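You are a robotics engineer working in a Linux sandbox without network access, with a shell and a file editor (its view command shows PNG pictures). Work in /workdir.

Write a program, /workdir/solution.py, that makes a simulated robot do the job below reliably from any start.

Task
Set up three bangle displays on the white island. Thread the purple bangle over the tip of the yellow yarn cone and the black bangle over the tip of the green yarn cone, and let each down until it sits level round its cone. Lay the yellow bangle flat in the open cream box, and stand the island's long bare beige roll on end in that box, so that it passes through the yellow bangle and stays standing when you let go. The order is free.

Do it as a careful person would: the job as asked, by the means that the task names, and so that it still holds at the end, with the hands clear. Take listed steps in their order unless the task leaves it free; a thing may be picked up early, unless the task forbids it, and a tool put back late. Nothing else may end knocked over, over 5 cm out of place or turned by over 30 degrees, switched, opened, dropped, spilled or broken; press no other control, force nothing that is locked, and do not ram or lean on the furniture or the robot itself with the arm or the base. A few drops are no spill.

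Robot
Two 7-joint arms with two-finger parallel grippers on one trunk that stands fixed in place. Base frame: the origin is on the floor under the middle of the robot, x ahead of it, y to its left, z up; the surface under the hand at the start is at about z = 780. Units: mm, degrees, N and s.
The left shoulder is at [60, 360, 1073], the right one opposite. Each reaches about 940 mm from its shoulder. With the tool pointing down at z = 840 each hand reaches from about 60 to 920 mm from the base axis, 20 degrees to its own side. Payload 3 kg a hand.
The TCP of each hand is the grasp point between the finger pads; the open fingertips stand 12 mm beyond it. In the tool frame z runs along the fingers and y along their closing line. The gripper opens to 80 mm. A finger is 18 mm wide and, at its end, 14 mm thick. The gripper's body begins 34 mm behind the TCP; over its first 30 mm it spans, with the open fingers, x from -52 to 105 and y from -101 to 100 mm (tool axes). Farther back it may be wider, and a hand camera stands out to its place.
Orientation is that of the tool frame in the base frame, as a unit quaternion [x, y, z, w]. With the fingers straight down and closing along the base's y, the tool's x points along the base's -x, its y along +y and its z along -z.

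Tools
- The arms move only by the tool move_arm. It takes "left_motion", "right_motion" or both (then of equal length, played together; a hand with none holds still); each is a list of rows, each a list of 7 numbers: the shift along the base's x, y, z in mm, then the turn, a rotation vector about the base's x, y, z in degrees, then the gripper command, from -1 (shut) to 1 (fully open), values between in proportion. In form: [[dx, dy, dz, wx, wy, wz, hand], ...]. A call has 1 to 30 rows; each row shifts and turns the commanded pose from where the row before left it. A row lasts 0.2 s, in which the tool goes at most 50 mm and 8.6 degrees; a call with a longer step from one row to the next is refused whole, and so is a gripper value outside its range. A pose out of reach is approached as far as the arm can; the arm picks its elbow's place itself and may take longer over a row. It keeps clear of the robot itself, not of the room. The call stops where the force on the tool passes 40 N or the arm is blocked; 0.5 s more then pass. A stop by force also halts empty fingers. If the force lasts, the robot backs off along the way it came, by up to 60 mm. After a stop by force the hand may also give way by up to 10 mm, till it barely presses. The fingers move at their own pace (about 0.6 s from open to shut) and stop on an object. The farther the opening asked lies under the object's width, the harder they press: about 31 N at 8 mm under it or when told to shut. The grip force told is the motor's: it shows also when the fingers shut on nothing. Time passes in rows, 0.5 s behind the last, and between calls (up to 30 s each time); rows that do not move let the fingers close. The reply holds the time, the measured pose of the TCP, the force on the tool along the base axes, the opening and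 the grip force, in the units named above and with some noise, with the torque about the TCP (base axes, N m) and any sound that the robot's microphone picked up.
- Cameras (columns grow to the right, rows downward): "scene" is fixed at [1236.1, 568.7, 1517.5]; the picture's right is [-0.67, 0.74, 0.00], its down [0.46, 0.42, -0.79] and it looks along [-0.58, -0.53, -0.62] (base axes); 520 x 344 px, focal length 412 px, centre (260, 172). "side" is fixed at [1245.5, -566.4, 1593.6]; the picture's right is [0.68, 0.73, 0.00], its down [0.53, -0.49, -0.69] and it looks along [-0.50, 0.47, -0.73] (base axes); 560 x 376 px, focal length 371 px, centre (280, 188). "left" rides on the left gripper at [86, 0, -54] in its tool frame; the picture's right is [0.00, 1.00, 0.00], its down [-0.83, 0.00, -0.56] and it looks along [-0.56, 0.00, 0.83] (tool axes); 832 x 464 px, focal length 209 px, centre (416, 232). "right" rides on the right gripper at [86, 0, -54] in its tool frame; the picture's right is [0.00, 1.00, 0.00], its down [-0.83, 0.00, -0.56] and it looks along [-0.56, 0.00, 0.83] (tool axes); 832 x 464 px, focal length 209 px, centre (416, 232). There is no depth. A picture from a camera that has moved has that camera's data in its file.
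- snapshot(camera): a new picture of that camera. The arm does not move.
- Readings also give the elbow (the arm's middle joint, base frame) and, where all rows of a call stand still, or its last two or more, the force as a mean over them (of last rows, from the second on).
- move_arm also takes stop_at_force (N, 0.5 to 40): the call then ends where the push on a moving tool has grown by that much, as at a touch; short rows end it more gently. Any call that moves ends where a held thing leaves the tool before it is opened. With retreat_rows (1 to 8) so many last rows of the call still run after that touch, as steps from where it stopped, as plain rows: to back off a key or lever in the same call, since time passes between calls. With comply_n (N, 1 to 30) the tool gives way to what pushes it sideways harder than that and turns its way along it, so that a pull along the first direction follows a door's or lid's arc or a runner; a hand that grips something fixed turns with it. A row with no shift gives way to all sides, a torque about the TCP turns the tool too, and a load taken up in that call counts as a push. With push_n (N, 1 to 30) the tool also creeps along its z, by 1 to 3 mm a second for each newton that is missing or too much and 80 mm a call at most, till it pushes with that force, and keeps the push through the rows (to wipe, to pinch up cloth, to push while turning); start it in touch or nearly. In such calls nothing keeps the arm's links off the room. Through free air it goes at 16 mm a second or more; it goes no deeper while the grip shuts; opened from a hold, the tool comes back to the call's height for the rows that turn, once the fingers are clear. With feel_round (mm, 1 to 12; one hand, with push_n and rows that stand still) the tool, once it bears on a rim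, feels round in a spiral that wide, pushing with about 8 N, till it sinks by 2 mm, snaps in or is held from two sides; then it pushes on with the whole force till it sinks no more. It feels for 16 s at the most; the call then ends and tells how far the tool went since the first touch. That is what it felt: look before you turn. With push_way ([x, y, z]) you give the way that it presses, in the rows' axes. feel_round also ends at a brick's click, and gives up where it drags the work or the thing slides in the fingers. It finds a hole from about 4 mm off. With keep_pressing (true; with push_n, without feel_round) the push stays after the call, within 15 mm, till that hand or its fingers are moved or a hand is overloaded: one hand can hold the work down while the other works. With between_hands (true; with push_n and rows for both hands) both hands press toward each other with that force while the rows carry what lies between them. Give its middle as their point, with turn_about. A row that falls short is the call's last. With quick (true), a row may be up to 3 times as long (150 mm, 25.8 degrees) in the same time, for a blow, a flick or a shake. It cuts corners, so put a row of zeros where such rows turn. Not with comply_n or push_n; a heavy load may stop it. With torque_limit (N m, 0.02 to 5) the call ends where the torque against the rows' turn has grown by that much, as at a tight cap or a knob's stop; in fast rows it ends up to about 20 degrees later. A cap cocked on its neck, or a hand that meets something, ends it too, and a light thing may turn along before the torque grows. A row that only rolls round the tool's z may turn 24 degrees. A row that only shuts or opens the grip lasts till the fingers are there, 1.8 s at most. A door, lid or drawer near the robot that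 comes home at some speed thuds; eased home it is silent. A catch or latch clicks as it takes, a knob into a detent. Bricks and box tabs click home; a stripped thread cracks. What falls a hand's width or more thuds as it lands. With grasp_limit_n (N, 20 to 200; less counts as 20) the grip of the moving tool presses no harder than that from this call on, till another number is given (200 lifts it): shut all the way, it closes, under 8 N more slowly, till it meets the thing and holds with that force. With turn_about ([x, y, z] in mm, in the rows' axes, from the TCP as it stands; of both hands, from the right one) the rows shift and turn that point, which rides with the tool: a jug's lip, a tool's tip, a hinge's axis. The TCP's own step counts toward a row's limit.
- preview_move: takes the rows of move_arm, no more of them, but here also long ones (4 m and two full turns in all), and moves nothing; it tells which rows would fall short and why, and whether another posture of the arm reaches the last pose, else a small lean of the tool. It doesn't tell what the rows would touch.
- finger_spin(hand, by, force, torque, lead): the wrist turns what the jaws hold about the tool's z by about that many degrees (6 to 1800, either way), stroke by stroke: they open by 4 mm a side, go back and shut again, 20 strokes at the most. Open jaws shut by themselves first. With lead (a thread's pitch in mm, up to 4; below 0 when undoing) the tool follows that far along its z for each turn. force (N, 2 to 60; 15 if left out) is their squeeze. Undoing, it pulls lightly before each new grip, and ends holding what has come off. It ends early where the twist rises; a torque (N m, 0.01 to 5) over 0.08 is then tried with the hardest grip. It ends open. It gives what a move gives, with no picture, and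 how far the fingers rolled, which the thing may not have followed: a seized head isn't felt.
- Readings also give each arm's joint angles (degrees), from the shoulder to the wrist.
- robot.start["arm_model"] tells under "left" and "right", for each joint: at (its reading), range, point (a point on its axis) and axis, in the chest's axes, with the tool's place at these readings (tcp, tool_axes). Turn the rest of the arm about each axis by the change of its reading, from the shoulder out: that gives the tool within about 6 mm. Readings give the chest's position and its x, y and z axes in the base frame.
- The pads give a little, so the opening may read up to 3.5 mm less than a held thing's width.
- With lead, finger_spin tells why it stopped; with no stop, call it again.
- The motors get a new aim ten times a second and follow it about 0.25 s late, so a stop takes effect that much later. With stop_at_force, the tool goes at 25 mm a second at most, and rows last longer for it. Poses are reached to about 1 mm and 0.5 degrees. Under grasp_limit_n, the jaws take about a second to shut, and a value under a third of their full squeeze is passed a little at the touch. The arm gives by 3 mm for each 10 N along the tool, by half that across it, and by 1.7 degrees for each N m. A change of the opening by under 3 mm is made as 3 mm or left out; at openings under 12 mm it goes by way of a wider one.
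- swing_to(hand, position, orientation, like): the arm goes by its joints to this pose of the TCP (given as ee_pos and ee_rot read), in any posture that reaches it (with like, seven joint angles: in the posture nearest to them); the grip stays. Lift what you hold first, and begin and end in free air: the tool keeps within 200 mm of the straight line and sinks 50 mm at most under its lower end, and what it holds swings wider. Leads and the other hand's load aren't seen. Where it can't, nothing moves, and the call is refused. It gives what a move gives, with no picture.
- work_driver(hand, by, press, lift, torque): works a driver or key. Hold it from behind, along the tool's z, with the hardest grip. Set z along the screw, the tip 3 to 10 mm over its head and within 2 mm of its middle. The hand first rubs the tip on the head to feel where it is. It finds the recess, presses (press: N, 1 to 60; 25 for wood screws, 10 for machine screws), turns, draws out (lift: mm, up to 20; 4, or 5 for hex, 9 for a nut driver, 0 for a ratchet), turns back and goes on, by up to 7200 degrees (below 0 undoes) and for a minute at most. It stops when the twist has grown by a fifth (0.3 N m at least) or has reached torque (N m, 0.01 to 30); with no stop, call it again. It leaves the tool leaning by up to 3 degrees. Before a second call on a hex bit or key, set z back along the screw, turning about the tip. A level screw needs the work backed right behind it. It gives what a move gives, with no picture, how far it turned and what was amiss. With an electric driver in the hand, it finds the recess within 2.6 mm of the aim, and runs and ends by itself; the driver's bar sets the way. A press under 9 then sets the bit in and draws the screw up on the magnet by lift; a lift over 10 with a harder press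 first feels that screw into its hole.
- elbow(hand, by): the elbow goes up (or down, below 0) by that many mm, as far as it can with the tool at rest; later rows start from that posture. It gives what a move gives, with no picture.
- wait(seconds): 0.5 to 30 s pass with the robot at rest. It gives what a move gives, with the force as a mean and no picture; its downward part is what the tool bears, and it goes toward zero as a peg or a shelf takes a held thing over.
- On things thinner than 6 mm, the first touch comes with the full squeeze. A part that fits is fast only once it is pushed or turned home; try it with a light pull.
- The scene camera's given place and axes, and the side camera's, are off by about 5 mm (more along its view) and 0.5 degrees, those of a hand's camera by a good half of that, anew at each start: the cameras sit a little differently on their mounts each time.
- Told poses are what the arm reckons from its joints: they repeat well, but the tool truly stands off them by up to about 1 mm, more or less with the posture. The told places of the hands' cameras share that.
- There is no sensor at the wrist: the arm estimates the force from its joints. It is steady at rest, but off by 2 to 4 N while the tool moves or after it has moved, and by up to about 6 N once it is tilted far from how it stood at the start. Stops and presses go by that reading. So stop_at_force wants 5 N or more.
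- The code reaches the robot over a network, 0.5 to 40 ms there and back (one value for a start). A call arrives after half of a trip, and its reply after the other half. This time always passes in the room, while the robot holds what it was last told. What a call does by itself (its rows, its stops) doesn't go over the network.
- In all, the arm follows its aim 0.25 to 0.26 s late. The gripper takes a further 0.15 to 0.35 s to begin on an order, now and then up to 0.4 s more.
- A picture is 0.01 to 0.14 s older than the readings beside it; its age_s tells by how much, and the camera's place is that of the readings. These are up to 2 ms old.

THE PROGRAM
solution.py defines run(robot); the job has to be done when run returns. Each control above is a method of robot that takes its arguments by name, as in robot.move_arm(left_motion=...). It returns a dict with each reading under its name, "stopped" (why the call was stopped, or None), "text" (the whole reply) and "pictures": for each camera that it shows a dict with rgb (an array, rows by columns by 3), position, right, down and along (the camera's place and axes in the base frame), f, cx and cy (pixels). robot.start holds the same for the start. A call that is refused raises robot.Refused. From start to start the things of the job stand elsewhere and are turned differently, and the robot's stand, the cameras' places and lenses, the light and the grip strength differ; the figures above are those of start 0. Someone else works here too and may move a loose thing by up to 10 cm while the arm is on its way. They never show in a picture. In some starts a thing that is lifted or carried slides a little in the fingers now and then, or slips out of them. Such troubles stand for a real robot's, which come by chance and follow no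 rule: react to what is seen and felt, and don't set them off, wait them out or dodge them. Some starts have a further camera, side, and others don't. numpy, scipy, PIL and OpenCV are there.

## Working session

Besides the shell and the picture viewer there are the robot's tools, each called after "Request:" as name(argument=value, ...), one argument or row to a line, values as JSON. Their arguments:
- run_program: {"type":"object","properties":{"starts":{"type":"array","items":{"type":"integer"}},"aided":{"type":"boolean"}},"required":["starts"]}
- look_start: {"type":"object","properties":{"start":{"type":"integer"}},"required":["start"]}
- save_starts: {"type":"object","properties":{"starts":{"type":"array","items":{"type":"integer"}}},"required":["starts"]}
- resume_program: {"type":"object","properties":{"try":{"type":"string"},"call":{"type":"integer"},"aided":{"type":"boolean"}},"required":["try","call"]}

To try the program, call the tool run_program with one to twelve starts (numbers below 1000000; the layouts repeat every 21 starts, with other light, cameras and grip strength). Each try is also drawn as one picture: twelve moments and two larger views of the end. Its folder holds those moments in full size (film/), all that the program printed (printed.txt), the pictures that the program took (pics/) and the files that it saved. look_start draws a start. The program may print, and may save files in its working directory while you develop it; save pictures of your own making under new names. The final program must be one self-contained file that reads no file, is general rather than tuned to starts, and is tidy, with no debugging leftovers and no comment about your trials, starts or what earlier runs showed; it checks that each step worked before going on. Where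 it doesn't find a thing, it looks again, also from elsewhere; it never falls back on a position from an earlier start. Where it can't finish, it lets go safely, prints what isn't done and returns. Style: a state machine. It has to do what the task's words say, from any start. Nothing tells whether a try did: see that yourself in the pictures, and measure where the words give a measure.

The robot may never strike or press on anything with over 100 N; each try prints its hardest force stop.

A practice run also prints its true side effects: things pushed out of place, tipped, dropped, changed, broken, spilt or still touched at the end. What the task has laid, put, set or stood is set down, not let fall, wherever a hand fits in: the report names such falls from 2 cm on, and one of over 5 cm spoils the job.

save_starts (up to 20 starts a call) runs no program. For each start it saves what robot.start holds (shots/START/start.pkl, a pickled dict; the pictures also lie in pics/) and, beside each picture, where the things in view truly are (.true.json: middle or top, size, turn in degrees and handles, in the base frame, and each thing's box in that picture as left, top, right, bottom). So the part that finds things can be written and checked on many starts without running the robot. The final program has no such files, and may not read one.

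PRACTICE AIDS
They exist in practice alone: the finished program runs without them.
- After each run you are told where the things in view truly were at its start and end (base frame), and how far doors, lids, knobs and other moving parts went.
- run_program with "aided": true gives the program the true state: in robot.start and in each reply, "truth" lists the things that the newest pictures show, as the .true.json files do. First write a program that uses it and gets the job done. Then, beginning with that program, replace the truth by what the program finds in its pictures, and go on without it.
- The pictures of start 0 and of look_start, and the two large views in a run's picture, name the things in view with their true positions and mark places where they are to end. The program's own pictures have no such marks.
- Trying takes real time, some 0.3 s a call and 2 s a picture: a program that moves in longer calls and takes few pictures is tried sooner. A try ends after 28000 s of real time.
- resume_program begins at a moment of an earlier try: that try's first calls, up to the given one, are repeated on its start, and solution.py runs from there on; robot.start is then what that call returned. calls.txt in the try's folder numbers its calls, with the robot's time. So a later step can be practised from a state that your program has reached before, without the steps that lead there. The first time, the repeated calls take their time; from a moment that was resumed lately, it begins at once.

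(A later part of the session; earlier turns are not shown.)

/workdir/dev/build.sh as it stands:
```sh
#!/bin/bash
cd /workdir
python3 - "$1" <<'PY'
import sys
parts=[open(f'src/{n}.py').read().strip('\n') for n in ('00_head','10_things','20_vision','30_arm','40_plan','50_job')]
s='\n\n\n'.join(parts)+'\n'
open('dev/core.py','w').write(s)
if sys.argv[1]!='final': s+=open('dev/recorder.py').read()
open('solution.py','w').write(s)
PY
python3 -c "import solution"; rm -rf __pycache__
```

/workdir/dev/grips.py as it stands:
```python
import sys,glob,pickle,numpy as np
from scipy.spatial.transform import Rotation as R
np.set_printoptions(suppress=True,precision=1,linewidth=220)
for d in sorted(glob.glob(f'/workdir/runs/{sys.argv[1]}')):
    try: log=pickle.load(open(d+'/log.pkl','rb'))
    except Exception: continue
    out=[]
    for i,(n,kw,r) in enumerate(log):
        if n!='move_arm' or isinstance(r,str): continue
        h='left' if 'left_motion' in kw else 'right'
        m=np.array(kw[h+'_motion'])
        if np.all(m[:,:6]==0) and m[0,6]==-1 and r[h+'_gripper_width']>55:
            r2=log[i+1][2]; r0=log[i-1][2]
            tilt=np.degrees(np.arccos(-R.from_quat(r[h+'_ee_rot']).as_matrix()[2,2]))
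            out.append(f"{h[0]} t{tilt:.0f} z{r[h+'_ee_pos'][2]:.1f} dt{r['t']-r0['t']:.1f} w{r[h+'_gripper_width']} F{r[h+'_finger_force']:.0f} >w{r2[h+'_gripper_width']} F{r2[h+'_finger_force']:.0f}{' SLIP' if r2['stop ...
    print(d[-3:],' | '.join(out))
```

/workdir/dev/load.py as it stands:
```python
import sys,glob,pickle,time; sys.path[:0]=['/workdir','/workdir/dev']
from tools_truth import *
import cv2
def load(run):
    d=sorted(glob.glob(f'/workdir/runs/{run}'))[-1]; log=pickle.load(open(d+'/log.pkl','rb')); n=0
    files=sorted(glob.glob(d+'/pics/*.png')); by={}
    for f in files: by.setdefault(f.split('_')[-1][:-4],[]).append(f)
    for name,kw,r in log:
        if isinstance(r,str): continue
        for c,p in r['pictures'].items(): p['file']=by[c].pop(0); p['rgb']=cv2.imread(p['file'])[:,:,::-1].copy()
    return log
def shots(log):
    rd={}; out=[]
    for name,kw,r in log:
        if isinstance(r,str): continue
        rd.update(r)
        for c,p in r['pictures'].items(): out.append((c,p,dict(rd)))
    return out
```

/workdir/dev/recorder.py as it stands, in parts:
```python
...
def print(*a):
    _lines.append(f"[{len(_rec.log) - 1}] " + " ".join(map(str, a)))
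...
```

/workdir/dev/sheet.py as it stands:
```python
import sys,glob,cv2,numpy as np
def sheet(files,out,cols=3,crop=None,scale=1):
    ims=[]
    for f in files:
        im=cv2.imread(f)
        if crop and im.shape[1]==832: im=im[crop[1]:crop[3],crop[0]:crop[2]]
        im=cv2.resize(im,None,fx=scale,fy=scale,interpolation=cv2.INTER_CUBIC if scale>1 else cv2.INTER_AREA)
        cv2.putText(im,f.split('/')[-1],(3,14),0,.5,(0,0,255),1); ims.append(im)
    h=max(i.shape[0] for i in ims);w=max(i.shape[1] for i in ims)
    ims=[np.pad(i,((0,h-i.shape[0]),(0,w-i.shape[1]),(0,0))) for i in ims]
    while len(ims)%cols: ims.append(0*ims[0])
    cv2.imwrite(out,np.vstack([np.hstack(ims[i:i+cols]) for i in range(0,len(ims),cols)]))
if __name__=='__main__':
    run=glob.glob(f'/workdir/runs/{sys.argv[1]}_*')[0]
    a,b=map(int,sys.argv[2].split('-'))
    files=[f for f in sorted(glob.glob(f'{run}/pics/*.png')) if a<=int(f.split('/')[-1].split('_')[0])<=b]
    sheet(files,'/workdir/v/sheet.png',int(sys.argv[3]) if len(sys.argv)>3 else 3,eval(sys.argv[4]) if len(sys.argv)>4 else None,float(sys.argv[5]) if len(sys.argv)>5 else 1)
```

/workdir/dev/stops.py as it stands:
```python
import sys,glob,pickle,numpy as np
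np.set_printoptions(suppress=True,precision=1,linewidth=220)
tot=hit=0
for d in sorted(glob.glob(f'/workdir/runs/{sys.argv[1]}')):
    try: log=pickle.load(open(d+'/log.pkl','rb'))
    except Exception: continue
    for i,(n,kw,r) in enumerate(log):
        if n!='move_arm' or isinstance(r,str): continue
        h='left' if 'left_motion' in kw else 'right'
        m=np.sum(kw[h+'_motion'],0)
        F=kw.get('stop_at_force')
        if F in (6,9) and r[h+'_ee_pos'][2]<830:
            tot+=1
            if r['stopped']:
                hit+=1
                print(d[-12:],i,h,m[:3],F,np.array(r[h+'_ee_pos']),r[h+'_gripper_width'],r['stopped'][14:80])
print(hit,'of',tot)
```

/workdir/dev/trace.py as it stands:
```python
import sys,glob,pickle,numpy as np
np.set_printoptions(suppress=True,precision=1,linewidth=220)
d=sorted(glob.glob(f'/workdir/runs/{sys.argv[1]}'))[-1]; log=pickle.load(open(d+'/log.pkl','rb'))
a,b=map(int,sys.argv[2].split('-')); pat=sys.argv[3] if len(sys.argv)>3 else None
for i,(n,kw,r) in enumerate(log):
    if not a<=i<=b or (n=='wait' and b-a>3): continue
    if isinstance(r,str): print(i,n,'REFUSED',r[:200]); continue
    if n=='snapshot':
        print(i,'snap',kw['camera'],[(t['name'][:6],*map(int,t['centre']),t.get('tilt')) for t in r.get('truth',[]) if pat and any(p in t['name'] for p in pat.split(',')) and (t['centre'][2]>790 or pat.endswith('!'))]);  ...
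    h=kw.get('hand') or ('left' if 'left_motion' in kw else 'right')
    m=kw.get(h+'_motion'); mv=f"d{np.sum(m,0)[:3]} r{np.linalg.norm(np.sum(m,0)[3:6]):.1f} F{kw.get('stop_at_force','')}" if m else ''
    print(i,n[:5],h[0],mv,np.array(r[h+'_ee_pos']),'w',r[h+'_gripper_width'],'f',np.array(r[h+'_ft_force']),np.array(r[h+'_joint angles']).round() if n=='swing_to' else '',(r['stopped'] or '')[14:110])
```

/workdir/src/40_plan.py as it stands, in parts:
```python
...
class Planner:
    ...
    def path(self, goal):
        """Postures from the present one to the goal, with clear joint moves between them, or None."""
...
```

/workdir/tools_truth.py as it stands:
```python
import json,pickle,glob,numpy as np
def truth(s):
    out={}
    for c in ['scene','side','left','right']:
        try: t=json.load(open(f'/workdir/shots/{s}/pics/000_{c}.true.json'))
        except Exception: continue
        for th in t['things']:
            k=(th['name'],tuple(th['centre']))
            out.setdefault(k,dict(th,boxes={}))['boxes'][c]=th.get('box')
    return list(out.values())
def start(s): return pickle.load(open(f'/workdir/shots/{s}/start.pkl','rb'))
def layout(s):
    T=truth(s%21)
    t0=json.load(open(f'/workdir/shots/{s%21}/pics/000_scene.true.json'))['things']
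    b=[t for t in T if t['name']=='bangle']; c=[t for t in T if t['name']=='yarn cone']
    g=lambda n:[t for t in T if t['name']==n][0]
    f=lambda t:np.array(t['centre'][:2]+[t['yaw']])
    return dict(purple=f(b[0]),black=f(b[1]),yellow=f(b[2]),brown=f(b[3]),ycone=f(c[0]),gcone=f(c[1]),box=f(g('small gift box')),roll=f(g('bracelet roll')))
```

```bash
cd /workdir && python3 dev/stops.py '033_*'; python3 dev/carries.py '033_*'; python3 dev/grips.py '033_*' | cut -c1-220; dev/build.sh final && cp solution.py dev/final_v3.py && md5sum solution.py && awk '{ if (length($0) > m) m = length($0) } END { print m }' solution.py && diff dev/final_v1.py solution.py | grep '^>' ; python3 -m pyflakes solution.py 2>&1 | head -3
```

```text
033_start357 225 right [25.5  5.7 -6.2] 6 [628.1  -2.  796.3] 80.1  2 (right hand): the force on the tool changed by as much as was a
033_start375 73 right [  0.1   0.7 -39.9] 6 [ 845.2 -408.   811. ] 80.1  2 (right hand): the force on the tool changed by as much as was a
2 of 72
357 out n1 dq21 t3 z999 | out n2 dq17 t4 z982 | roll n4 dq142 t93 z1089 | out n3 dq57 t16 z1180
358 out n2 dq28 t4 z1046 | out n2 dq55 t4 z984 | roll n4 dq155 t98 z1154
359 out n2 dq60 t4 z1044 | out n2 dq17 t4 z968 | roll n3 dq119 t92 z1076
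360 out n2 dq33 t4 z1023 | out n2 dq41 t4 z1032 | roll n4 dq145 t91 z1219
361 out n1 dq44 t0 z966 | out n2 dq38 t9 z1058 | roll n4 dq116 t91 z1086
362 out n2 dq26 t4 z1038 | out n2 dq50 t4 z1043 | roll n3 dq104 t90 z1109
363 out n2 dq29 t4 z1029 | out n2 dq38 t4 z1043 | roll n5 dq188 t91 z1075
372 out n2 dq33 t4 z1033 | out n2 dq59 t4 z1043 | roll n3 dq124 t92 z1100
374 out n2 dq8 t4 z982 | out n2 dq31 t4 z982 | out n2 dq18 t4 z967 | roll n4 dq130 t93 z1301
375 out n3 dq70 t5 z1047 | out n2 dq44 t9 z1060 | roll n3 dq122 t91 z1272
357 l t46 z796.1 dt1.5 w71.6 F38 >w71.6 F38 | l t46 z796.2 dt1.5 w77.0 F38 >w77.0 F38 | r t46 z797.6 dt1.5 w72.2 F38 >w24.0 F0 SLIP | r t46 z796.5 dt1.5 w76.7 F39 >w76.7 F38
358 l t46 z796.4 dt1.9 w72.4 F25 >w72.2 F25 | r t36 z796.6 dt2.0 w74.4 F26 >w74.4 F25
359 l t46 z797.4 dt1.6 w71.5 F42 >w71.5 F42 | r t46 z796.5 dt2.4 w77.0 F42 >w77.0 F42
360 l t46 z796.7 dt2.1 w76.5 F26 >w76.5 F25 | r t46 z796.6 dt1.6 w75.0 F25 >w75.0 F25
361 l t46 z796.9 dt1.5 w76.0 F32 >w76.0 F32 | r t46 z796.1 dt1.6 w72.1 F32 >w72.1 F32
362 l t46 z796.7 dt1.5 w73.6 F31 >w73.6 F31 | r t24 z796.8 dt1.8 w76.6 F31 >w76.6 F31
363 l t46 z797.2 dt2.0 w72.2 F37 >w72.2 F37 | r t46 z797.0 dt1.5 w76.8 F37 >w76.8 F37
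372 l t46 z797.1 dt1.5 w75.6 F27 >w75.6 F27 | r t46 z796.9 dt1.8 w76.3 F27 >w76.3 F28
374 l t36 z796.7 dt1.5 w72.5 F28 >w72.5 F27 | l t36 z796.9 dt2.6 w72.5 F28 >w22.2 F0 SLIP | l t46 z796.5 dt1.5 w74.7 F28 >w74.7 F28 | r t24 z796.2 dt2.0 w72.5 F28 >w72.5 F28
375 l t46 z796.4 dt1.5 w77.0 F41 >w77.0 F41 | r t46 z796.8 dt1.5 w77.0 F41 >w77.0 F41
0c1d0b2bacd4b5519adedcb88b851781  solution.py
110
>     """Fits a thing that is held, which may have slid in the fingers or pivoted about their line.
>     The roll's sides show most of that; a slide along its length is believed only where its
>     end shows it plainly.  A bangle's tilt is believed only beyond the deadband.
>     slides, pivot = np.hstack([tool[:3, :3].T, np.zeros((3, 3))]), np.r_[0, 0, 0, tool[:3, 1]]
>         freedom = np.vstack([slides[2], pivot, slides[0]])
>     slid = fit(thing, pose, slides, views, others, 10)
>     tilted = fit(thing, slid.pose, np.vstack([slides, pivot]), views, others, 3)
>     return tilted if differ(tilted.pose, pose, np.inf, deadband) else slid
>     """Across a bangle, which leaves its bore free.
> 
>     The fingers slide in from the side, on a slope that keeps their tips off the island.
>     """
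>     away = np.array([-1, 0, 0.25]) @ tool[:3, :3]
>     return Grip(np.linalg.inv(tool), OPEN, 0.0, OPEN, (55, 79), 26 * away, 36 * away, 4, abs(tilt - 38) / 40)
> def reranked(options, further_cost):
>     """The options with a further cost added to each, the cheapest first."""
>     return sorted((option._replace(cost=option.cost + further_cost(option)) for option in options),
>                   key=lambda option: option.cost)
> 
> 
> def least_cost(options):
>     return options[0].cost if options else np.inf
> 
> 
> def carried_to(places, joints):
>     """The options for setting a load down, ranked so that it is not swung far from a posture."""
>     return reranked(places, lambda place: np.abs(place.joints[0] - joints).max() / 100)
> 
> 
>                 picks = reranked(picks, lambda pick: least_cost(carried_to(places, pick.joints[-1])))
>                 plans.append((least_cost(picks), arm, grip, picks))
>         options = carried_to(self.place_options(arm, goal, arm.grip, arm.in_hand), arm.joints)
>             options = reranked(options[:12], lambda option: least_cost(self.watch_options(option)))
python3.13: No module named pyflakes
```

```bash
cd /workdir && python3 dev/trace.py 033_start375 66-80 | cut -c1-190; python3 - <<'EOF'
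import pickle,sys
sys.path[:0]=['/workdir/dev']
from load import load
from sheet import sheet
log=load('033_start375')
print(log[73][2]['text'][:330])
fs=[p['file'] for i in range(68,78) for p in log[i][2]['pictures'].values()]
print(fs); sheet(fs[-2:],'v/sheet.png',2,None,.8)
EOF
```

```text
66 swing r  [ 810.7 -404.4 1176.3] w 80.1 f [ 2.5 -1.2  2. ] [ -3.  16.   2.  97. -68.  32. -84.] 
67 swing r  [ 847.1 -406.   923. ] w 80.1 f [ 1.  -0.3  1.5] [ -2.  42.   0.  87. -68.  32. -83.] 
69 snap right []
70 move_ r d[ -1.9  -1.2 -79.9] r0.2 F [ 845.2 -408.1  843.2] w 80.1 f [ 0.6 -1.6  1.8]  
72 snap right []
73 move_ r d[  0.1   0.7 -39.9] r0.5 F6 [ 845.2 -408.   811. ] w 80.1 f [1.8 0.1 0.7]   2 (right hand): the force on the tool changed by as much as was asked; the commanded pose now l
74 move_ r d[ 0.2  0.9 -7.7] r0.3 F9 [ 845.1 -405.4  803.7] w 80.1 f [1.  1.9 1.9]  
76 snap right []
77 move_ r d[ 19.2 -18.9  -7.2] r0.3 F6 [ 864.3 -424.7  796.8] w 80.1 f [1.5 0.2 2. ]  
78 move_ r d[0. 0. 0.] r0.0 F [ 864.5 -425.3  796.8] w 77.0 f [ 1.6 -1.   0.6]  
79 move_ r d[  0.   0. 110.] r0.0 F [ 864.6 -425.7  906.4] w 77.0 f [ 3.  -0.7  1.9]  
t: 98.4
left_ee_pos: [540.6, 418.7, 1289.7]
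left_ee_rot: [0.956, -0.001, 0.293, 0.001]
left_ft_force: [0.9, 0.4, -0.2]
left_moment: [0.22, 0.24, 0.04]
left_gripper_width: 80.1
left_finger_force: 0.1
left_joint angles: [19.8, -34.6, -21.8, 129.5, -14.3, 49.3, -176.2]
left_elbow: [-39.0, 428.1, 1377.0]
right_ee_pos: [845.2, -408.0
['/workdir/runs/033_start375/pics/083_right.png', '/workdir/runs/033_start375/pics/086_right.png', '/workdir/runs/033_start375/pics/091_right.png']
```

View /workdir/v/sheet.png

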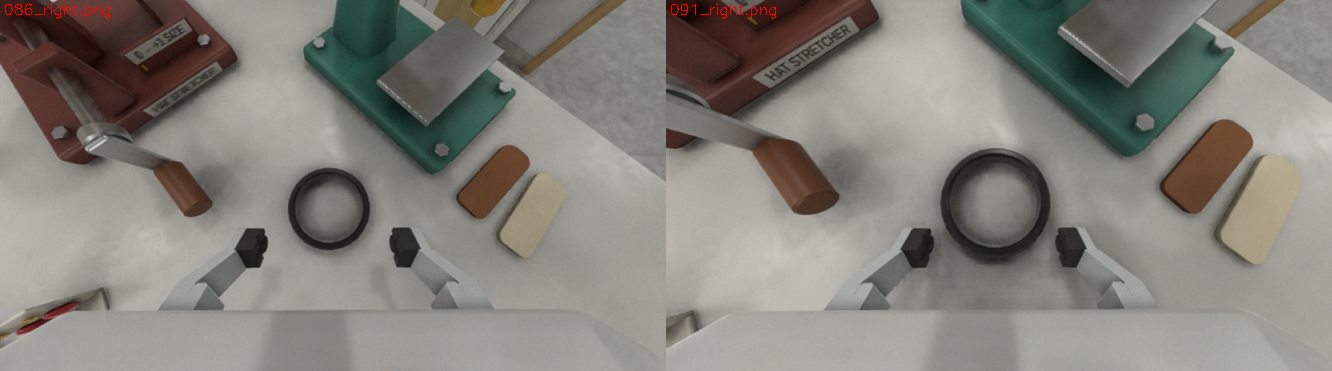

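Request:
run_program(
  starts=[376,377,378,379,380,381,382,383,384,385,386],
)

```text
start 376: the program ran to its end; ended at 357 s after 252 calls; force stops 0; side effects: none; picture: runs/034_start376/film.png
truly, at the start (base frame, mm): bangle middle [521.0, 456.0, 788.0], turned -15.0 degrees; yarn cone middle [766.0, 322.0, 847.0], turned 1.0 degrees; bangle middle [652.0, -331.0, 788.0], turned 1.0 degrees; yarn cone middle [864.0, -137.0, 847.0], turned 69.0 degrees; bangle middle [499.0, 250.0, 788.0], turned 18.0 degrees; small gift box middle [697.0, -30.0, 802.0], turned 142.0 degrees; bracelet roll middle [561.0, -230.0, 801.0], turned -177.0 degrees; bangle middle [501.0, -350.0, 788.0], turned -90.0 degrees; snap press lever middle [888.0, -540.0, 1100.0], turned to -0.0 degrees (shut 0.0, open 48.0); leather tab middle [730.0, -520.0, 782.0], turned -84.0 degrees; leather tab middle [775.0, -520.0, 782.0], turned -90.0 degrees; snap press ram middle [890.0, -540.0, 925.0], slid to -0.0 (shut 0.0, open 40.0); island ribbon drawer middle [616.0, -418.0, 653.0], slid to 0.0 (shut 0.0, open 336.0)
truly, at the end (base frame, mm): bangle middle [766.0, 322.0, 879.0], turned -54.0 degrees; yarn cone middle [766.0, 322.0, 847.0], turned 1.0 degrees; bangle middle [864.0, -137.0, 878.0], turned -27.0 degrees; yarn cone middle [864.0, -137.0, 847.0], turned 69.0 degrees; bangle middle [696.0, -30.0, 792.0], turned 20.0 degrees; small gift box middle [697.0, -30.0, 802.0], turned 142.0 degrees; bracelet roll middle [697.0, -33.0, 919.0], turned -64.0 degrees; snap press lever middle [888.0, -540.0, 1100.0], turned to -0.0 degrees (shut 0.0, open 48.0)
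truly, parts that move: snap press lever turns from 0 (shut) to 48 (open) degrees: -0 at the start, -0 to -0 on the way, -0 at the end; snap press ram slides from 0 (shut) to 40 (open) mm: -0 at the start, -0 to -0 on the way, -0 at the end; island ribbon drawer slides from 0 (shut) to 336 (open) mm: 0 at the start, 0 to 0 on the way, 0 at the end; island bracelet drawer slides from 0 (shut) to 336 (open) mm: 0 at the start, 0 to 0 on the way, 0 at the end; island shell drawer slides from 0 (shut) to 336 (open) mm: 0 at the start, 0 to 0 on the way, 0 at the end; hat stretcher crank turns from 0 (shut) to 360 (open) degrees: 0 at the start, 0 to 0 on the way, 0 at the end; hat stretcher nut slides from -1 (shut) to 26 (open) mm: 0 at the start, 0 to 0 on the way, 0 at the end
Setback: the left hand stopped short of its aim.
Done: the purple bangle level round the yellow cone.
Done: the black bangle level round the green cone.
Done: the yellow bangle flat in the box.
Done: the roll on end in the box, through the yellow bangle.

start 377: the program ran to its end; ended at 284 s after 203 calls; force stops 0; side effects: none; picture: runs/034_start377/film.png
truly, at the start (base frame, mm): bangle middle [750.0, 201.0, 788.0], turned 126.0 degrees; yarn cone middle [874.0, 255.0, 847.0], turned -48.0 degrees; bangle middle [642.0, -262.0, 788.0], turned 2.0 degrees; yarn cone middle [788.0, -214.0, 847.0], turned -156.0 degrees; bangle middle [542.0, 348.0, 788.0], turned -146.0 degrees; small gift box middle [662.0, -143.0, 802.0], turned -171.0 degrees; bracelet roll middle [521.0, 46.0, 801.0], turned -77.0 degrees; bangle middle [523.0, -400.0, 788.0], turned -90.0 degrees; sunglasses middle [903.0, -48.0, 804.0], turned -78.0 degrees; earring holder middle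 [948.0, -210.0, 800.0], turned -100.0 degrees; island shell drawer middle [616.0, -55.0, 653.0], slid to 0.0 (shut 0.0, open 336.0)
truly, at the end (base frame, mm): bangle middle [874.0, 255.0, 878.0], turned 129.0 degrees; yarn cone middle [874.0, 254.0, 847.0], turned -48.0 degrees; bangle middle [788.0, -214.0, 878.0], turned -14.0 degrees; yarn cone middle [788.0, -214.0, 847.0], turned -156.0 degrees; bangle middle [663.0, -143.0, 792.0], turned 168.0 degrees; small gift box middle [662.0, -143.0, 802.0], turned -171.0 degrees; bracelet roll middle [661.0, -142.0, 919.0], turned 76.0 degrees; snap press lever middle [888.0, -590.0, 1100.0], turned to -0.0 degrees (shut 0.0, open 48.0)
truly, parts that move: island shell drawer slides from 0 (shut) to 336 (open) mm: 0 at the start, 0 to 0 on the way, 0 at the end; snap press lever turns from 0 (shut) to 48 (open) degrees: -0 at the start, -0 to -0 on the way, -0 at the end; snap press ram slides from 0 (shut) to 40 (open) mm: -0 at the start, -0 to -0 on the way, -0 at the end; island bracelet drawer slides from 0 (shut) to 336 (open) mm: 0 at the start, 0 to 0 on the way, 0 at the end; island ribbon drawer slides from 0 (shut) to 336 (open) mm: 0 at the start, 0 to 0 on the way, 0 at the end; hat stretcher crank turns from 0 (shut) to 360 (open) degrees: 0 at the start, 0 to 0 on the way, 0 at the end; hat stretcher block slides from -22 (shut) to 0 (open) mm: 0 at the start, 0 to 0 on the way, 0 at the end
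Done: the purple bangle level round the yellow cone.
Done: the black bangle level round the green cone.
Done: the yellow bangle flat in the box.
Done: the roll on end in the box, through the yellow bangle.

start 378: the program ran to its end; ended at 389 s after 281 calls; force stops 0; side effects: none; picture: runs/034_start378/film.png
truly, at the start (base frame, mm): bangle middle [768.0, 373.0, 788.0], turned -121.0 degrees; yarn cone middle [837.0, 61.0, 847.0], turned -102.0 degrees; bangle middle [821.0, -458.0, 788.0], turned 64.0 degrees; yarn cone middle [778.0, -323.0, 847.0], turned 38.0 degrees; bangle middle [518.0, -50.0, 788.0], turned 95.0 degrees; small gift box middle [804.0, -147.0, 802.0], turned 91.0 degrees; bracelet roll middle [637.0, -35.0, 801.0], turned 108.0 degrees; bangle middle [615.0, -400.0, 788.0], turned -90.0 degrees; snap press lever middle [888.0, -590.0, 1100.0], turned to -0.0 degrees (shut 0.0, open 48.0)
truly, at the end (base frame, mm): bangle middle [837.0, 61.0, 878.0], turned -171.0 degrees; yarn cone middle [837.0, 61.0, 847.0], turned -102.0 degrees; bangle middle [779.0, -323.0, 877.0], turned 80.0 degrees; yarn cone middle [779.0, -322.0, 847.0], turned 37.0 degrees; bangle middle [805.0, -147.0, 792.0], turned 105.0 degrees; small gift box middle [805.0, -147.0, 802.0], turned 91.0 degrees; bracelet roll middle [805.0, -146.0, 919.0], turned -172.0 degrees; snap press lever middle [888.0, -590.0, 1100.0], turned to -0.0 degrees (shut 0.0, open 48.0)
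truly, parts that move: snap press lever turns from 0 (shut) to 48 (open) degrees: -0 at the start, -0 to -0 on the way, -0 at the end; snap press ram slides from 0 (shut) to 40 (open) mm: -0 at the start, -0 to -0 on the way, -0 at the end; island bracelet drawer slides from 0 (shut) to 336 (open) mm: 0 at the start, 0 to 0 on the way, 0 at the end; island shell drawer slides from 0 (shut) to 336 (open) mm: 0 at the start, 0 to 0 on the way, 0 at the end; hat stretcher crank turns from 0 (shut) to 360 (open) degrees: 0 at the start, 0 to 0 on the way, 0 at the end; hat stretcher block slides from -22 (shut) to 0 (open) mm: 0 at the start, 0 to 0 on the way, 0 at the end; island ribbon drawer slides from 0 (shut) to 336 (open) mm: 0 at the start, 0 to 0 on the way, 0 at the end
Setback: what is left cannot be seen or reached.
Setback: there is no clear way for the right arm.
Setback: the right hand stopped short of its aim.
Done: the purple bangle level round the yellow cone.
Done: the black bangle level round the green cone.
Done: the yellow bangle flat in the box.
Done: the roll on end in the box, through the yellow bangle.

start 379: the program ran to its end; ended at 289 s after 206 calls; force stops 0; side effects: none; picture: runs/034_start379/film.png
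truly, at the start (base frame, mm): bangle middle [879.0, 341.0, 788.0], turned 30.0 degrees; yarn cone middle [859.0, -2.0, 847.0], turned 136.0 degrees; bangle middle [914.0, -408.0, 788.0], turned 104.0 degrees; yarn cone middle [711.0, -244.0, 847.0], turned 115.0 degrees; bangle middle [789.0, 135.0, 788.0], turned -108.0 degrees; small gift box middle [717.0, -43.0, 802.0], turned -21.0 degrees; bracelet roll middle [519.0, -148.0, 801.0], turned 65.0 degrees; bangle middle [628.0, -400.0, 788.0], turned -90.0 degrees; island bracelet drawer middle [616.0, 358.0, 653.0], slid to 0.0 (shut 0.0, open 336.0); leather tab middle [730.0, -570.0, 782.0], turned -84.0 degrees
truly, at the end (base frame, mm): bangle middle [859.0, -2.0, 878.0], turned -9.0 degrees; yarn cone middle [859.0, -2.0, 847.0], turned 136.0 degrees; bangle middle [711.0, -244.0, 878.0], turned 120.0 degrees; yarn cone middle [711.0, -244.0, 847.0], turned 115.0 degrees; bangle middle [718.0, -42.0, 792.0], turned -108.0 degrees; small gift box middle [717.0, -43.0, 802.0], turned -21.0 degrees; bracelet roll middle [718.0, -42.0, 919.0], turned 19.0 degrees; snap press lever middle [888.0, -590.0, 1100.0], turned to -0.0 degrees (shut 0.0, open 48.0)
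truly, parts that move: island bracelet drawer slides from 0 (shut) to 336 (open) mm: 0 at the start, 0 to 0 on the way, 0 at the end; snap press lever turns from 0 (shut) to 48 (open) degrees: -0 at the start, -0 to -0 on the way, -0 at the end; snap press ram slides from 0 (shut) to 40 (open) mm: -0 at the start, -0 to -0 on the way, -0 at the end; hat stretcher crank turns from 0 (shut) to 360 (open) degrees: 0 at the start, 0 to 0 on the way, 0 at the end; island shell drawer slides from 0 (shut) to 336 (open) mm: 0 at the start, 0 to 0 on the way, 0 at the end; hat stretcher nut slides from -1 (shut) to 26 (open) mm: 0 at the start, 0 to 0 on the way, 0 at the end; hat stretcher block slides from -22 (shut) to 0 (open) mm: 0 at the start, 0 to 0 on the way, 0 at the end
Done: the purple bangle level round the yellow cone.
Done: the black bangle level round the green cone.
Done: the yellow bangle flat in the box.
Done: the roll on end in the box, through the yellow bangle.

start 380: the program ran to its end; ended at 286 s after 203 calls; force stops 0; side effects: none; picture: runs/034_start380/film.png
truly, at the start (base frame, mm): bangle middle [644.0, 268.0, 788.0], turned -34.0 degrees; yarn cone middle [915.0, 216.0, 847.0], turned 154.0 degrees; bangle middle [748.0, -354.0, 788.0], turned -119.0 degrees; yarn cone middle [742.0, -197.0, 847.0], turned -148.0 degrees; bangle middle [696.0, 90.0, 788.0], turned -139.0 degrees; small gift box middle [635.0, -55.0, 802.0], turned -90.0 degrees; bracelet roll middle [517.0, -141.0, 801.0], turned -102.0 degrees; bangle middle [538.0, -400.0, 788.0], turned -90.0 degrees
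truly, at the end (base frame, mm): bangle middle [916.0, 215.0, 876.0], turned -83.0 degrees; yarn cone middle [916.0, 215.0, 847.0], turned 156.0 degrees; bangle middle [742.0, -197.0, 876.0], turned -103.0 degrees; yarn cone middle [742.0, -197.0, 847.0], turned -148.0 degrees; bangle middle [635.0, -55.0, 792.0], turned -157.0 degrees; small gift box middle [635.0, -55.0, 802.0], turned -90.0 degrees; bracelet roll middle [636.0, -53.0, 919.0], turned -137.0 degrees; snap press lever middle [888.0, -590.0, 1100.0], turned to -0.0 degrees (shut 0.0, open 48.0)
truly, parts that move: snap press lever turns from 0 (shut) to 48 (open) degrees: -0 at the start, -0 to -0 on the way, -0 at the end; snap press ram slides from 0 (shut) to 40 (open) mm: -0 at the start, -0 to -0 on the way, -0 at the end; island bracelet drawer slides from 0 (shut) to 336 (open) mm: 0 at the start, 0 to 0 on the way, 0 at the end; island shell drawer slides from 0 (shut) to 336 (open) mm: 0 at the start, 0 to 0 on the way, 0 at the end; hat stretcher crank turns from 0 (shut) to 360 (open) degrees: 0 at the start, 0 to 0 on the way, 0 at the end; island ribbon drawer slides from 0 (shut) to 336 (open) mm: 0 at the start, 0 to 0 on the way, 0 at the end; hat stretcher block slides from -22 (shut) to 0 (open) mm: 0 at the start, 0 to 0 on the way, 0 at the end
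Done: the purple bangle level round the yellow cone.
Done: the black bangle level round the green cone.
Done: the yellow bangle flat in the box.
Done: the roll on end in the box, through the yellow bangle.

start 381: the program ran to its end; ended at 286 s after 207 calls; force stops 0; side effects: none; picture: runs/034_start381/film.png
truly, at the start (base frame, mm): bangle middle [680.0, 394.0, 788.0], turned -95.0 degrees; yarn cone middle [668.0, 95.0, 847.0], turned -178.0 degrees; bangle middle [608.0, -545.0, 788.0], turned -75.0 degrees; yarn cone middle [759.0, -84.0, 847.0], turned -48.0 degrees; bangle middle [731.0, 207.0, 788.0], turned 24.0 degrees; small gift box middle [781.0, 43.0, 802.0], turned 95.0 degrees; bracelet roll middle [509.0, -100.0, 801.0], turned -90.0 degrees; bangle middle [529.0, -400.0, 788.0], turned -90.0 degrees; snap press lever middle [888.0, -590.0, 1100.0], turned to -0.0 degrees (shut 0.0, open 48.0)
truly, at the end (base frame, mm): bangle middle [668.0, 95.0, 878.0], turned -125.0 degrees; yarn cone middle [668.0, 95.0, 847.0], turned -178.0 degrees; bangle middle [759.0, -84.0, 877.0], turned -6.0 degrees; yarn cone middle [759.0, -84.0, 847.0], turned -48.0 degrees; bangle middle [805.0, 109.0, 792.0], turned 83.0 degrees; small gift box middle [806.0, 109.0, 802.0], turned 98.0 degrees; bracelet roll middle [806.0, 108.0, 919.0], turned -155.0 degrees; snap press lever middle [888.0, -590.0, 1100.0], turned to -0.0 degrees (shut 0.0, open 48.0)
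truly, parts that move: snap press lever turns from 0 (shut) to 48 (open) degrees: -0 at the start, -0 to -0 on the way, -0 at the end; snap press ram slides from 0 (shut) to 40 (open) mm: -0 at the start, -0 to -0 on the way, -0 at the end; island bracelet drawer slides from 0 (shut) to 336 (open) mm: 0 at the start, 0 to 0 on the way, 0 at the end; island shell drawer slides from 0 (shut) to 336 (open) mm: 0 at the start, 0 to 0 on the way, 0 at the end; island ribbon drawer slides from 0 (shut) to 336 (open) mm: 0 at the start, 0 to 0 on the way, 0 at the end; hat stretcher crank turns from 0 (shut) to 360 (open) degrees: 0 at the start, 0 to 0 on the way, 0 at the end
Done: the purple bangle level round the yellow cone.
Done: the black bangle level round the green cone.
Done: the yellow bangle flat in the box.
Done: the roll on end in the box, through the yellow bangle.

start 382: the program ran to its end; ended at 299 s after 202 calls; force stops 0; side effects: none; picture: runs/034_start382/film.png
truly, at the start (base frame, mm): bangle middle [668.0, 462.0, 788.0], turned 159.0 degrees; yarn cone middle [833.0, 14.0, 847.0], turned 22.0 degrees; bangle middle [858.0, -336.0, 788.0], turned 24.0 degrees; yarn cone middle [662.0, -153.0, 847.0], turned 44.0 degrees; bangle middle [645.0, 147.0, 788.0], turned -40.0 degrees; small gift box middle [692.0, -15.0, 802.0], turned 104.0 degrees; bracelet roll middle [550.0, -50.0, 801.0], turned -90.0 degrees; bangle middle [570.0, -350.0, 788.0], turned -90.0 degrees
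truly, at the end (base frame, mm): bangle middle [833.0, 14.0, 876.0], turned 83.0 degrees; yarn cone middle [833.0, 14.0, 847.0], turned 22.0 degrees; bangle middle [662.0, -153.0, 878.0], turned 9.0 degrees; yarn cone middle [662.0, -153.0, 847.0], turned 44.0 degrees; bangle middle [693.0, -15.0, 792.0], turned -43.0 degrees; small gift box middle [692.0, -15.0, 802.0], turned 104.0 degrees; bracelet roll middle [692.0, -18.0, 919.0], turned -101.0 degrees
truly, parts that move: snap press lever turns from 0 (shut) to 48 (open) degrees: -0 at the start, -0 to -0 on the way, -0 at the end; snap press ram slides from 0 (shut) to 40 (open) mm: -0 at the start, -0 to -0 on the way, -0 at the end; island bracelet drawer slides from 0 (shut) to 336 (open) mm: 0 at the start, 0 to 0 on the way, 0 at the end; island shell drawer slides from 0 (shut) to 336 (open) mm: 0 at the start, 0 to 0 on the way, 0 at the end; hat stretcher crank turns from 0 (shut) to 360 (open) degrees: 0 at the start, 0 to 0 on the way, 0 at the end; island ribbon drawer slides from 0 (shut) to 336 (open) mm: 0 at the start, 0 to 0 on the way, 0 at the end; hat stretcher block slides from -22 (shut) to 0 (open) mm: 0 at the start, 0 to 0 on the way, 0 at the end
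Done: the purple bangle level round the yellow cone.
Done: the black bangle level round the green cone.
Done: the yellow bangle flat in the box.
Done: the roll on end in the box, through the yellow bangle.

start 383: the program ran to its end; ended at 325 s after 230 calls; force stops 0; side effects: none; picture: runs/034_start383/film.png
truly, at the start (base frame, mm): bangle middle [804.0, 259.0, 788.0], turned -73.0 degrees; yarn cone middle [788.0, -8.0, 847.0], turned 179.0 degrees; bangle middle [735.0, -445.0, 788.0], turned 41.0 degrees; yarn cone middle [856.0, -113.0, 847.0], turned 84.0 degrees; bangle middle [506.0, 290.0, 788.0], turned -115.0 degrees; small gift box middle [660.0, -66.0, 802.0], turned 11.0 degrees; bracelet roll middle [507.0, -56.0, 801.0], turned -75.0 degrees; bangle middle [580.0, -359.0, 788.0], turned -90.0 degrees; snap press lever middle [888.0, -590.0, 1100.0], turned to -0.0 degrees (shut 0.0, open 48.0)
truly, at the end (base frame, mm): bangle middle [788.0, -9.0, 879.0], turned -97.0 degrees; yarn cone middle [787.0, -9.0, 847.0], turned 179.0 degrees; bangle middle [856.0, -113.0, 877.0], turned 83.0 degrees; yarn cone middle [856.0, -113.0, 847.0], turned 84.0 degrees; bangle middle [661.0, -66.0, 792.0], turned -149.0 degrees; small gift box middle [660.0, -66.0, 802.0], turned 11.0 degrees; bracelet roll middle [660.0, -70.0, 919.0], turned -102.0 degrees; snap press lever middle [888.0, -590.0, 1100.0], turned to -0.0 degrees (shut 0.0, open 48.0)
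truly, parts that move: snap press lever turns from 0 (shut) to 48 (open) degrees: -0 at the start, -0 to -0 on the way, -0 at the end; snap press ram slides from 0 (shut) to 40 (open) mm: -0 at the start, -0 to -0 on the way, -0 at the end; island bracelet drawer slides from 0 (shut) to 336 (open) mm: 0 at the start, 0 to 0 on the way, 0 at the end; island shell drawer slides from 0 (shut) to 336 (open) mm: 0 at the start, 0 to 0 on the way, 0 at the end; hat stretcher crank turns from 0 (shut) to 360 (open) degrees: 0 at the start, 0 to 0 on the way, 0 at the end; island ribbon drawer slides from 0 (shut) to 336 (open) mm: 0 at the start, 0 to 0 on the way, 0 at the end; hat stretcher nut slides from -1 (shut) to 26 (open) mm: 0 at the start, 0 to 0 on the way, 0 at the end; hat stretcher block slides from -22 (shut) to 0 (open) mm: 0 at the start, 0 to 0 on the way, 0 at the end
Setback: the roll is not in the right hand.
Done: the purple bangle level round the yellow cone.
Done: the black bangle level round the green cone.
Done: the yellow bangle flat in the box.
Done: the roll on end in the box, through the yellow bangle.

start 384: the program ran to its end; ended at 293 s after 204 calls; force stops 0; side effects: none; picture: runs/034_start384/film.png
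truly, at the start (base frame, mm): bangle middle [684.0, 309.0, 788.0], turned 151.0 degrees; yarn cone middle [780.0, 194.0, 847.0], turned 87.0 degrees; bangle middle [790.0, -428.0, 788.0], turned 80.0 degrees; yarn cone middle [920.0, -412.0, 847.0], turned -50.0 degrees; bangle middle [654.0, 129.0, 788.0], turned 20.0 degrees; small gift box middle [671.0, -208.0, 802.0], turned -28.0 degrees; bracelet roll middle [573.0, -16.0, 801.0], turned 175.0 degrees; bangle middle [490.0, -400.0, 788.0], turned -90.0 degrees; snap press lever middle [888.0, -590.0, 1100.0], turned to -0.0 degrees (shut 0.0, open 48.0); sunglasses middle [870.0, -48.0, 804.0], turned -78.0 degrees
truly, at the end (base frame, mm): bangle middle [780.0, 194.0, 876.0], turned 145.0 degrees; yarn cone middle [780.0, 195.0, 847.0], turned 86.0 degrees; bangle middle [920.0, -412.0, 878.0], turned 95.0 degrees; yarn cone middle [920.0, -412.0, 847.0], turned -50.0 degrees; bangle middle [674.0, -210.0, 792.0], turned -8.0 degrees; small gift box middle [672.0, -208.0, 802.0], turned -29.0 degrees; bracelet roll middle [674.0, -208.0, 919.0], turned -81.0 degrees; snap press lever middle [888.0, -590.0, 1100.0], turned to -0.0 degrees (shut 0.0, open 48.0)
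truly, parts that move: snap press lever turns from 0 (shut) to 48 (open) degrees: -0 at the start, -0 to -0 on the way, -0 at the end; snap press ram slides from 0 (shut) to 40 (open) mm: -0 at the start, -0 to -0 on the way, -0 at the end; island bracelet drawer slides from 0 (shut) to 336 (open) mm: 0 at the start, 0 to 0 on the way, 0 at the end; island shell drawer slides from 0 (shut) to 336 (open) mm: 0 at the start, 0 to 0 on the way, 0 at the end; hat stretcher crank turns from 0 (shut) to 360 (open) degrees: 0 at the start, 0 to 0 on the way, 0 at the end; hat stretcher block slides from -22 (shut) to 0 (open) mm: 0 at the start, 0 to 0 on the way, 0 at the end; island ribbon drawer slides from 0 (shut) to 336 (open) mm: 0 at the start, 0 to 0 on the way, 0 at the end; hat stretcher nut slides from -1 (shut) to 26 (open) mm: 0 at the start, 0 to 0 on the way, 0 at the end
Done: the purple bangle level round the yellow cone.
Done: the black bangle level round the green cone.
Done: the yellow bangle flat in the box.
Done: the roll on end in the box, through the yellow bangle.

start 385: the program ran to its end; ended at 286 s after 198 calls; force stops 0; side effects: none; picture: runs/034_start385/film.png
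truly, at the start (base frame, mm): bangle middle [684.0, 97.0, 788.0], turned 71.0 degrees; yarn cone middle [802.0, -144.0, 847.0], turned -164.0 degrees; bangle middle [661.0, -305.0, 788.0], turned 116.0 degrees; yarn cone middle [861.0, -428.0, 847.0], turned 15.0 degrees; bangle middle [612.0, 210.0, 788.0], turned 8.0 degrees; small gift box middle [852.0, 11.0, 802.0], turned -9.0 degrees; bracelet roll middle [565.0, -150.0, 801.0], turned -90.0 degrees; bangle middle [585.0, -450.0, 788.0], turned -90.0 degrees
truly, at the end (base frame, mm): bangle middle [801.0, -145.0, 878.0], turned 40.0 degrees; yarn cone middle [801.0, -145.0, 847.0], turned -165.0 degrees; bangle middle [861.0, -428.0, 878.0], turned 69.0 degrees; yarn cone middle [861.0, -428.0, 847.0], turned 15.0 degrees; bangle middle [853.0, 9.0, 792.0], turned -52.0 degrees; small gift box middle [852.0, 11.0, 802.0], turned -9.0 degrees; bracelet roll middle [853.0, 11.0, 919.0], turned -1.0 degrees
truly, parts that move: snap press ram slides from 0 (shut) to 40 (open) mm: -0 at the start, -0 to -0 on the way, -0 at the end; snap press lever turns from 0 (shut) to 48 (open) degrees: -0 at the start, -0 to -0 on the way, -0 at the end; island shell drawer slides from 0 (shut) to 336 (open) mm: 0 at the start, 0 to 0 on the way, 0 at the end; island bracelet drawer slides from 0 (shut) to 336 (open) mm: 0 at the start, 0 to 0 on the way, 0 at the end; hat stretcher crank turns from 0 (shut) to 360 (open) degrees: 0 at the start, 0 to 0 on the way, 0 at the end; island ribbon drawer slides from 0 (shut) to 336 (open) mm: 0 at the start, 0 to 0 on the way, 0 at the end; hat stretcher block slides from -22 (shut) to 0 (open) mm: 0 at the start, 0 to 0 on the way, 0 at the end; hat stretcher nut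 slides from -1 (shut) to 26 (open) mm: 0 at the start, 0 to 0 on the way, 0 at the end
Done: the purple bangle level round the yellow cone.
Done: the black bangle level round the green cone.
Done: the yellow bangle flat in the box.
Done: the roll on end in the box, through the yellow bangle.

start 386: the program ran to its end; ended at 273 s after 197 calls; force stops 0; side effects: none; picture: runs/034_start386/film.png
truly, at the start (base frame, mm): bangle middle [834.0, 393.0, 788.0], turned 23.0 degrees; yarn cone middle [873.0, 238.0, 847.0], turned -170.0 degrees; bangle middle [618.0, -304.0, 788.0], turned -86.0 degrees; yarn cone middle [816.0, -308.0, 847.0], turned -102.0 degrees; bangle middle [710.0, 318.0, 788.0], turned 154.0 degrees; small gift box middle [809.0, 52.0, 802.0], turned -165.0 degrees; bracelet roll middle [522.0, -194.0, 801.0], turned 91.0 degrees; bangle middle [546.0, -400.0, 788.0], turned -90.0 degrees
truly, at the end (base frame, mm): bangle middle [873.0, 238.0, 878.0], turned 19.0 degrees; yarn cone middle [873.0, 238.0, 847.0], turned -169.0 degrees; bangle middle [816.0, -308.0, 878.0], turned -24.0 degrees; yarn cone middle [816.0, -308.0, 847.0], turned -102.0 degrees; bangle middle [810.0, 53.0, 792.0], turned 137.0 degrees; small gift box middle [809.0, 52.0, 802.0], turned -165.0 degrees; bracelet roll middle [810.0, 57.0, 919.0], turned -5.0 degrees; snap press lever middle [888.0, -590.0, 1100.0], turned to -0.0 degrees (shut 0.0, open 48.0)
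truly, parts that move: snap press lever turns from 0 (shut) to 48 (open) degrees: -0 at the start, -0 to -0 on the way, -0 at the end; snap press ram slides from 0 (shut) to 40 (open) mm: -0 at the start, -0 to -0 on the way, -0 at the end; island bracelet drawer slides from 0 (shut) to 336 (open) mm: 0 at the start, 0 to 0 on the way, 0 at the end; island shell drawer slides from 0 (shut) to 336 (open) mm: 0 at the start, 0 to 0 on the way, 0 at the end; hat stretcher crank turns from 0 (shut) to 360 (open) degrees: 0 at the start, 0 to 0 on the way, 0 at the end; island ribbon drawer slides from 0 (shut) to 336 (open) mm: 0 at the start, 0 to 0 on the way, 0 at the end; hat stretcher block slides from -22 (shut) to 0 (open) mm: 0 at the start, 0 to 0 on the way, 0 at the end; hat stretcher nut slides from -1 (shut) to 26 (open) mm: 0 at the start, 0 to 0 on the way, 0 at the end
Done: the purple bangle level round the yellow cone.
Done: the black bangle level round the green cone.
Done: the yellow bangle flat in the box.
Done: the roll on end in the box, through the yellow bangle.
```

```bash
cd /workdir && md5sum solution.py dev/final_v3.py && wc solution.py && ls runs | tail -15 && ls runs/034_start376 && cat runs/034_start376/printed.txt && cat runs/034_start378/printed.txt
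```

```text
0c1d0b2bacd4b5519adedcb88b851781  solution.py
0c1d0b2bacd4b5519adedcb88b851781  dev/final_v3.py
 1559  8125 70167 solution.py
033_start363
033_start372
033_start374
033_start375
034_start376
034_start377
034_start378
034_start379
034_start380
034_start381
034_start382
034_start383
034_start384
034_start385
034_start386
calls.txt
film
film.png
pics
printed.txt
solution.py
Setback: the left hand stopped short of its aim.
Done: the purple bangle level round the yellow cone.
Done: the black bangle level round the green cone.
Done: the yellow bangle flat in the box.
Done: the roll on end in the box, through the yellow bangle.
Setback: what is left cannot be seen or reached.
Setback: there is no clear way for the right arm.
Setback: the right hand stopped short of its aim.
Done: the purple bangle level round the yellow cone.
Done: the black bangle level round the green cone.
Done: the yellow bangle flat in the box.
Done: the roll on end in the box, through the yellow bangle.
```

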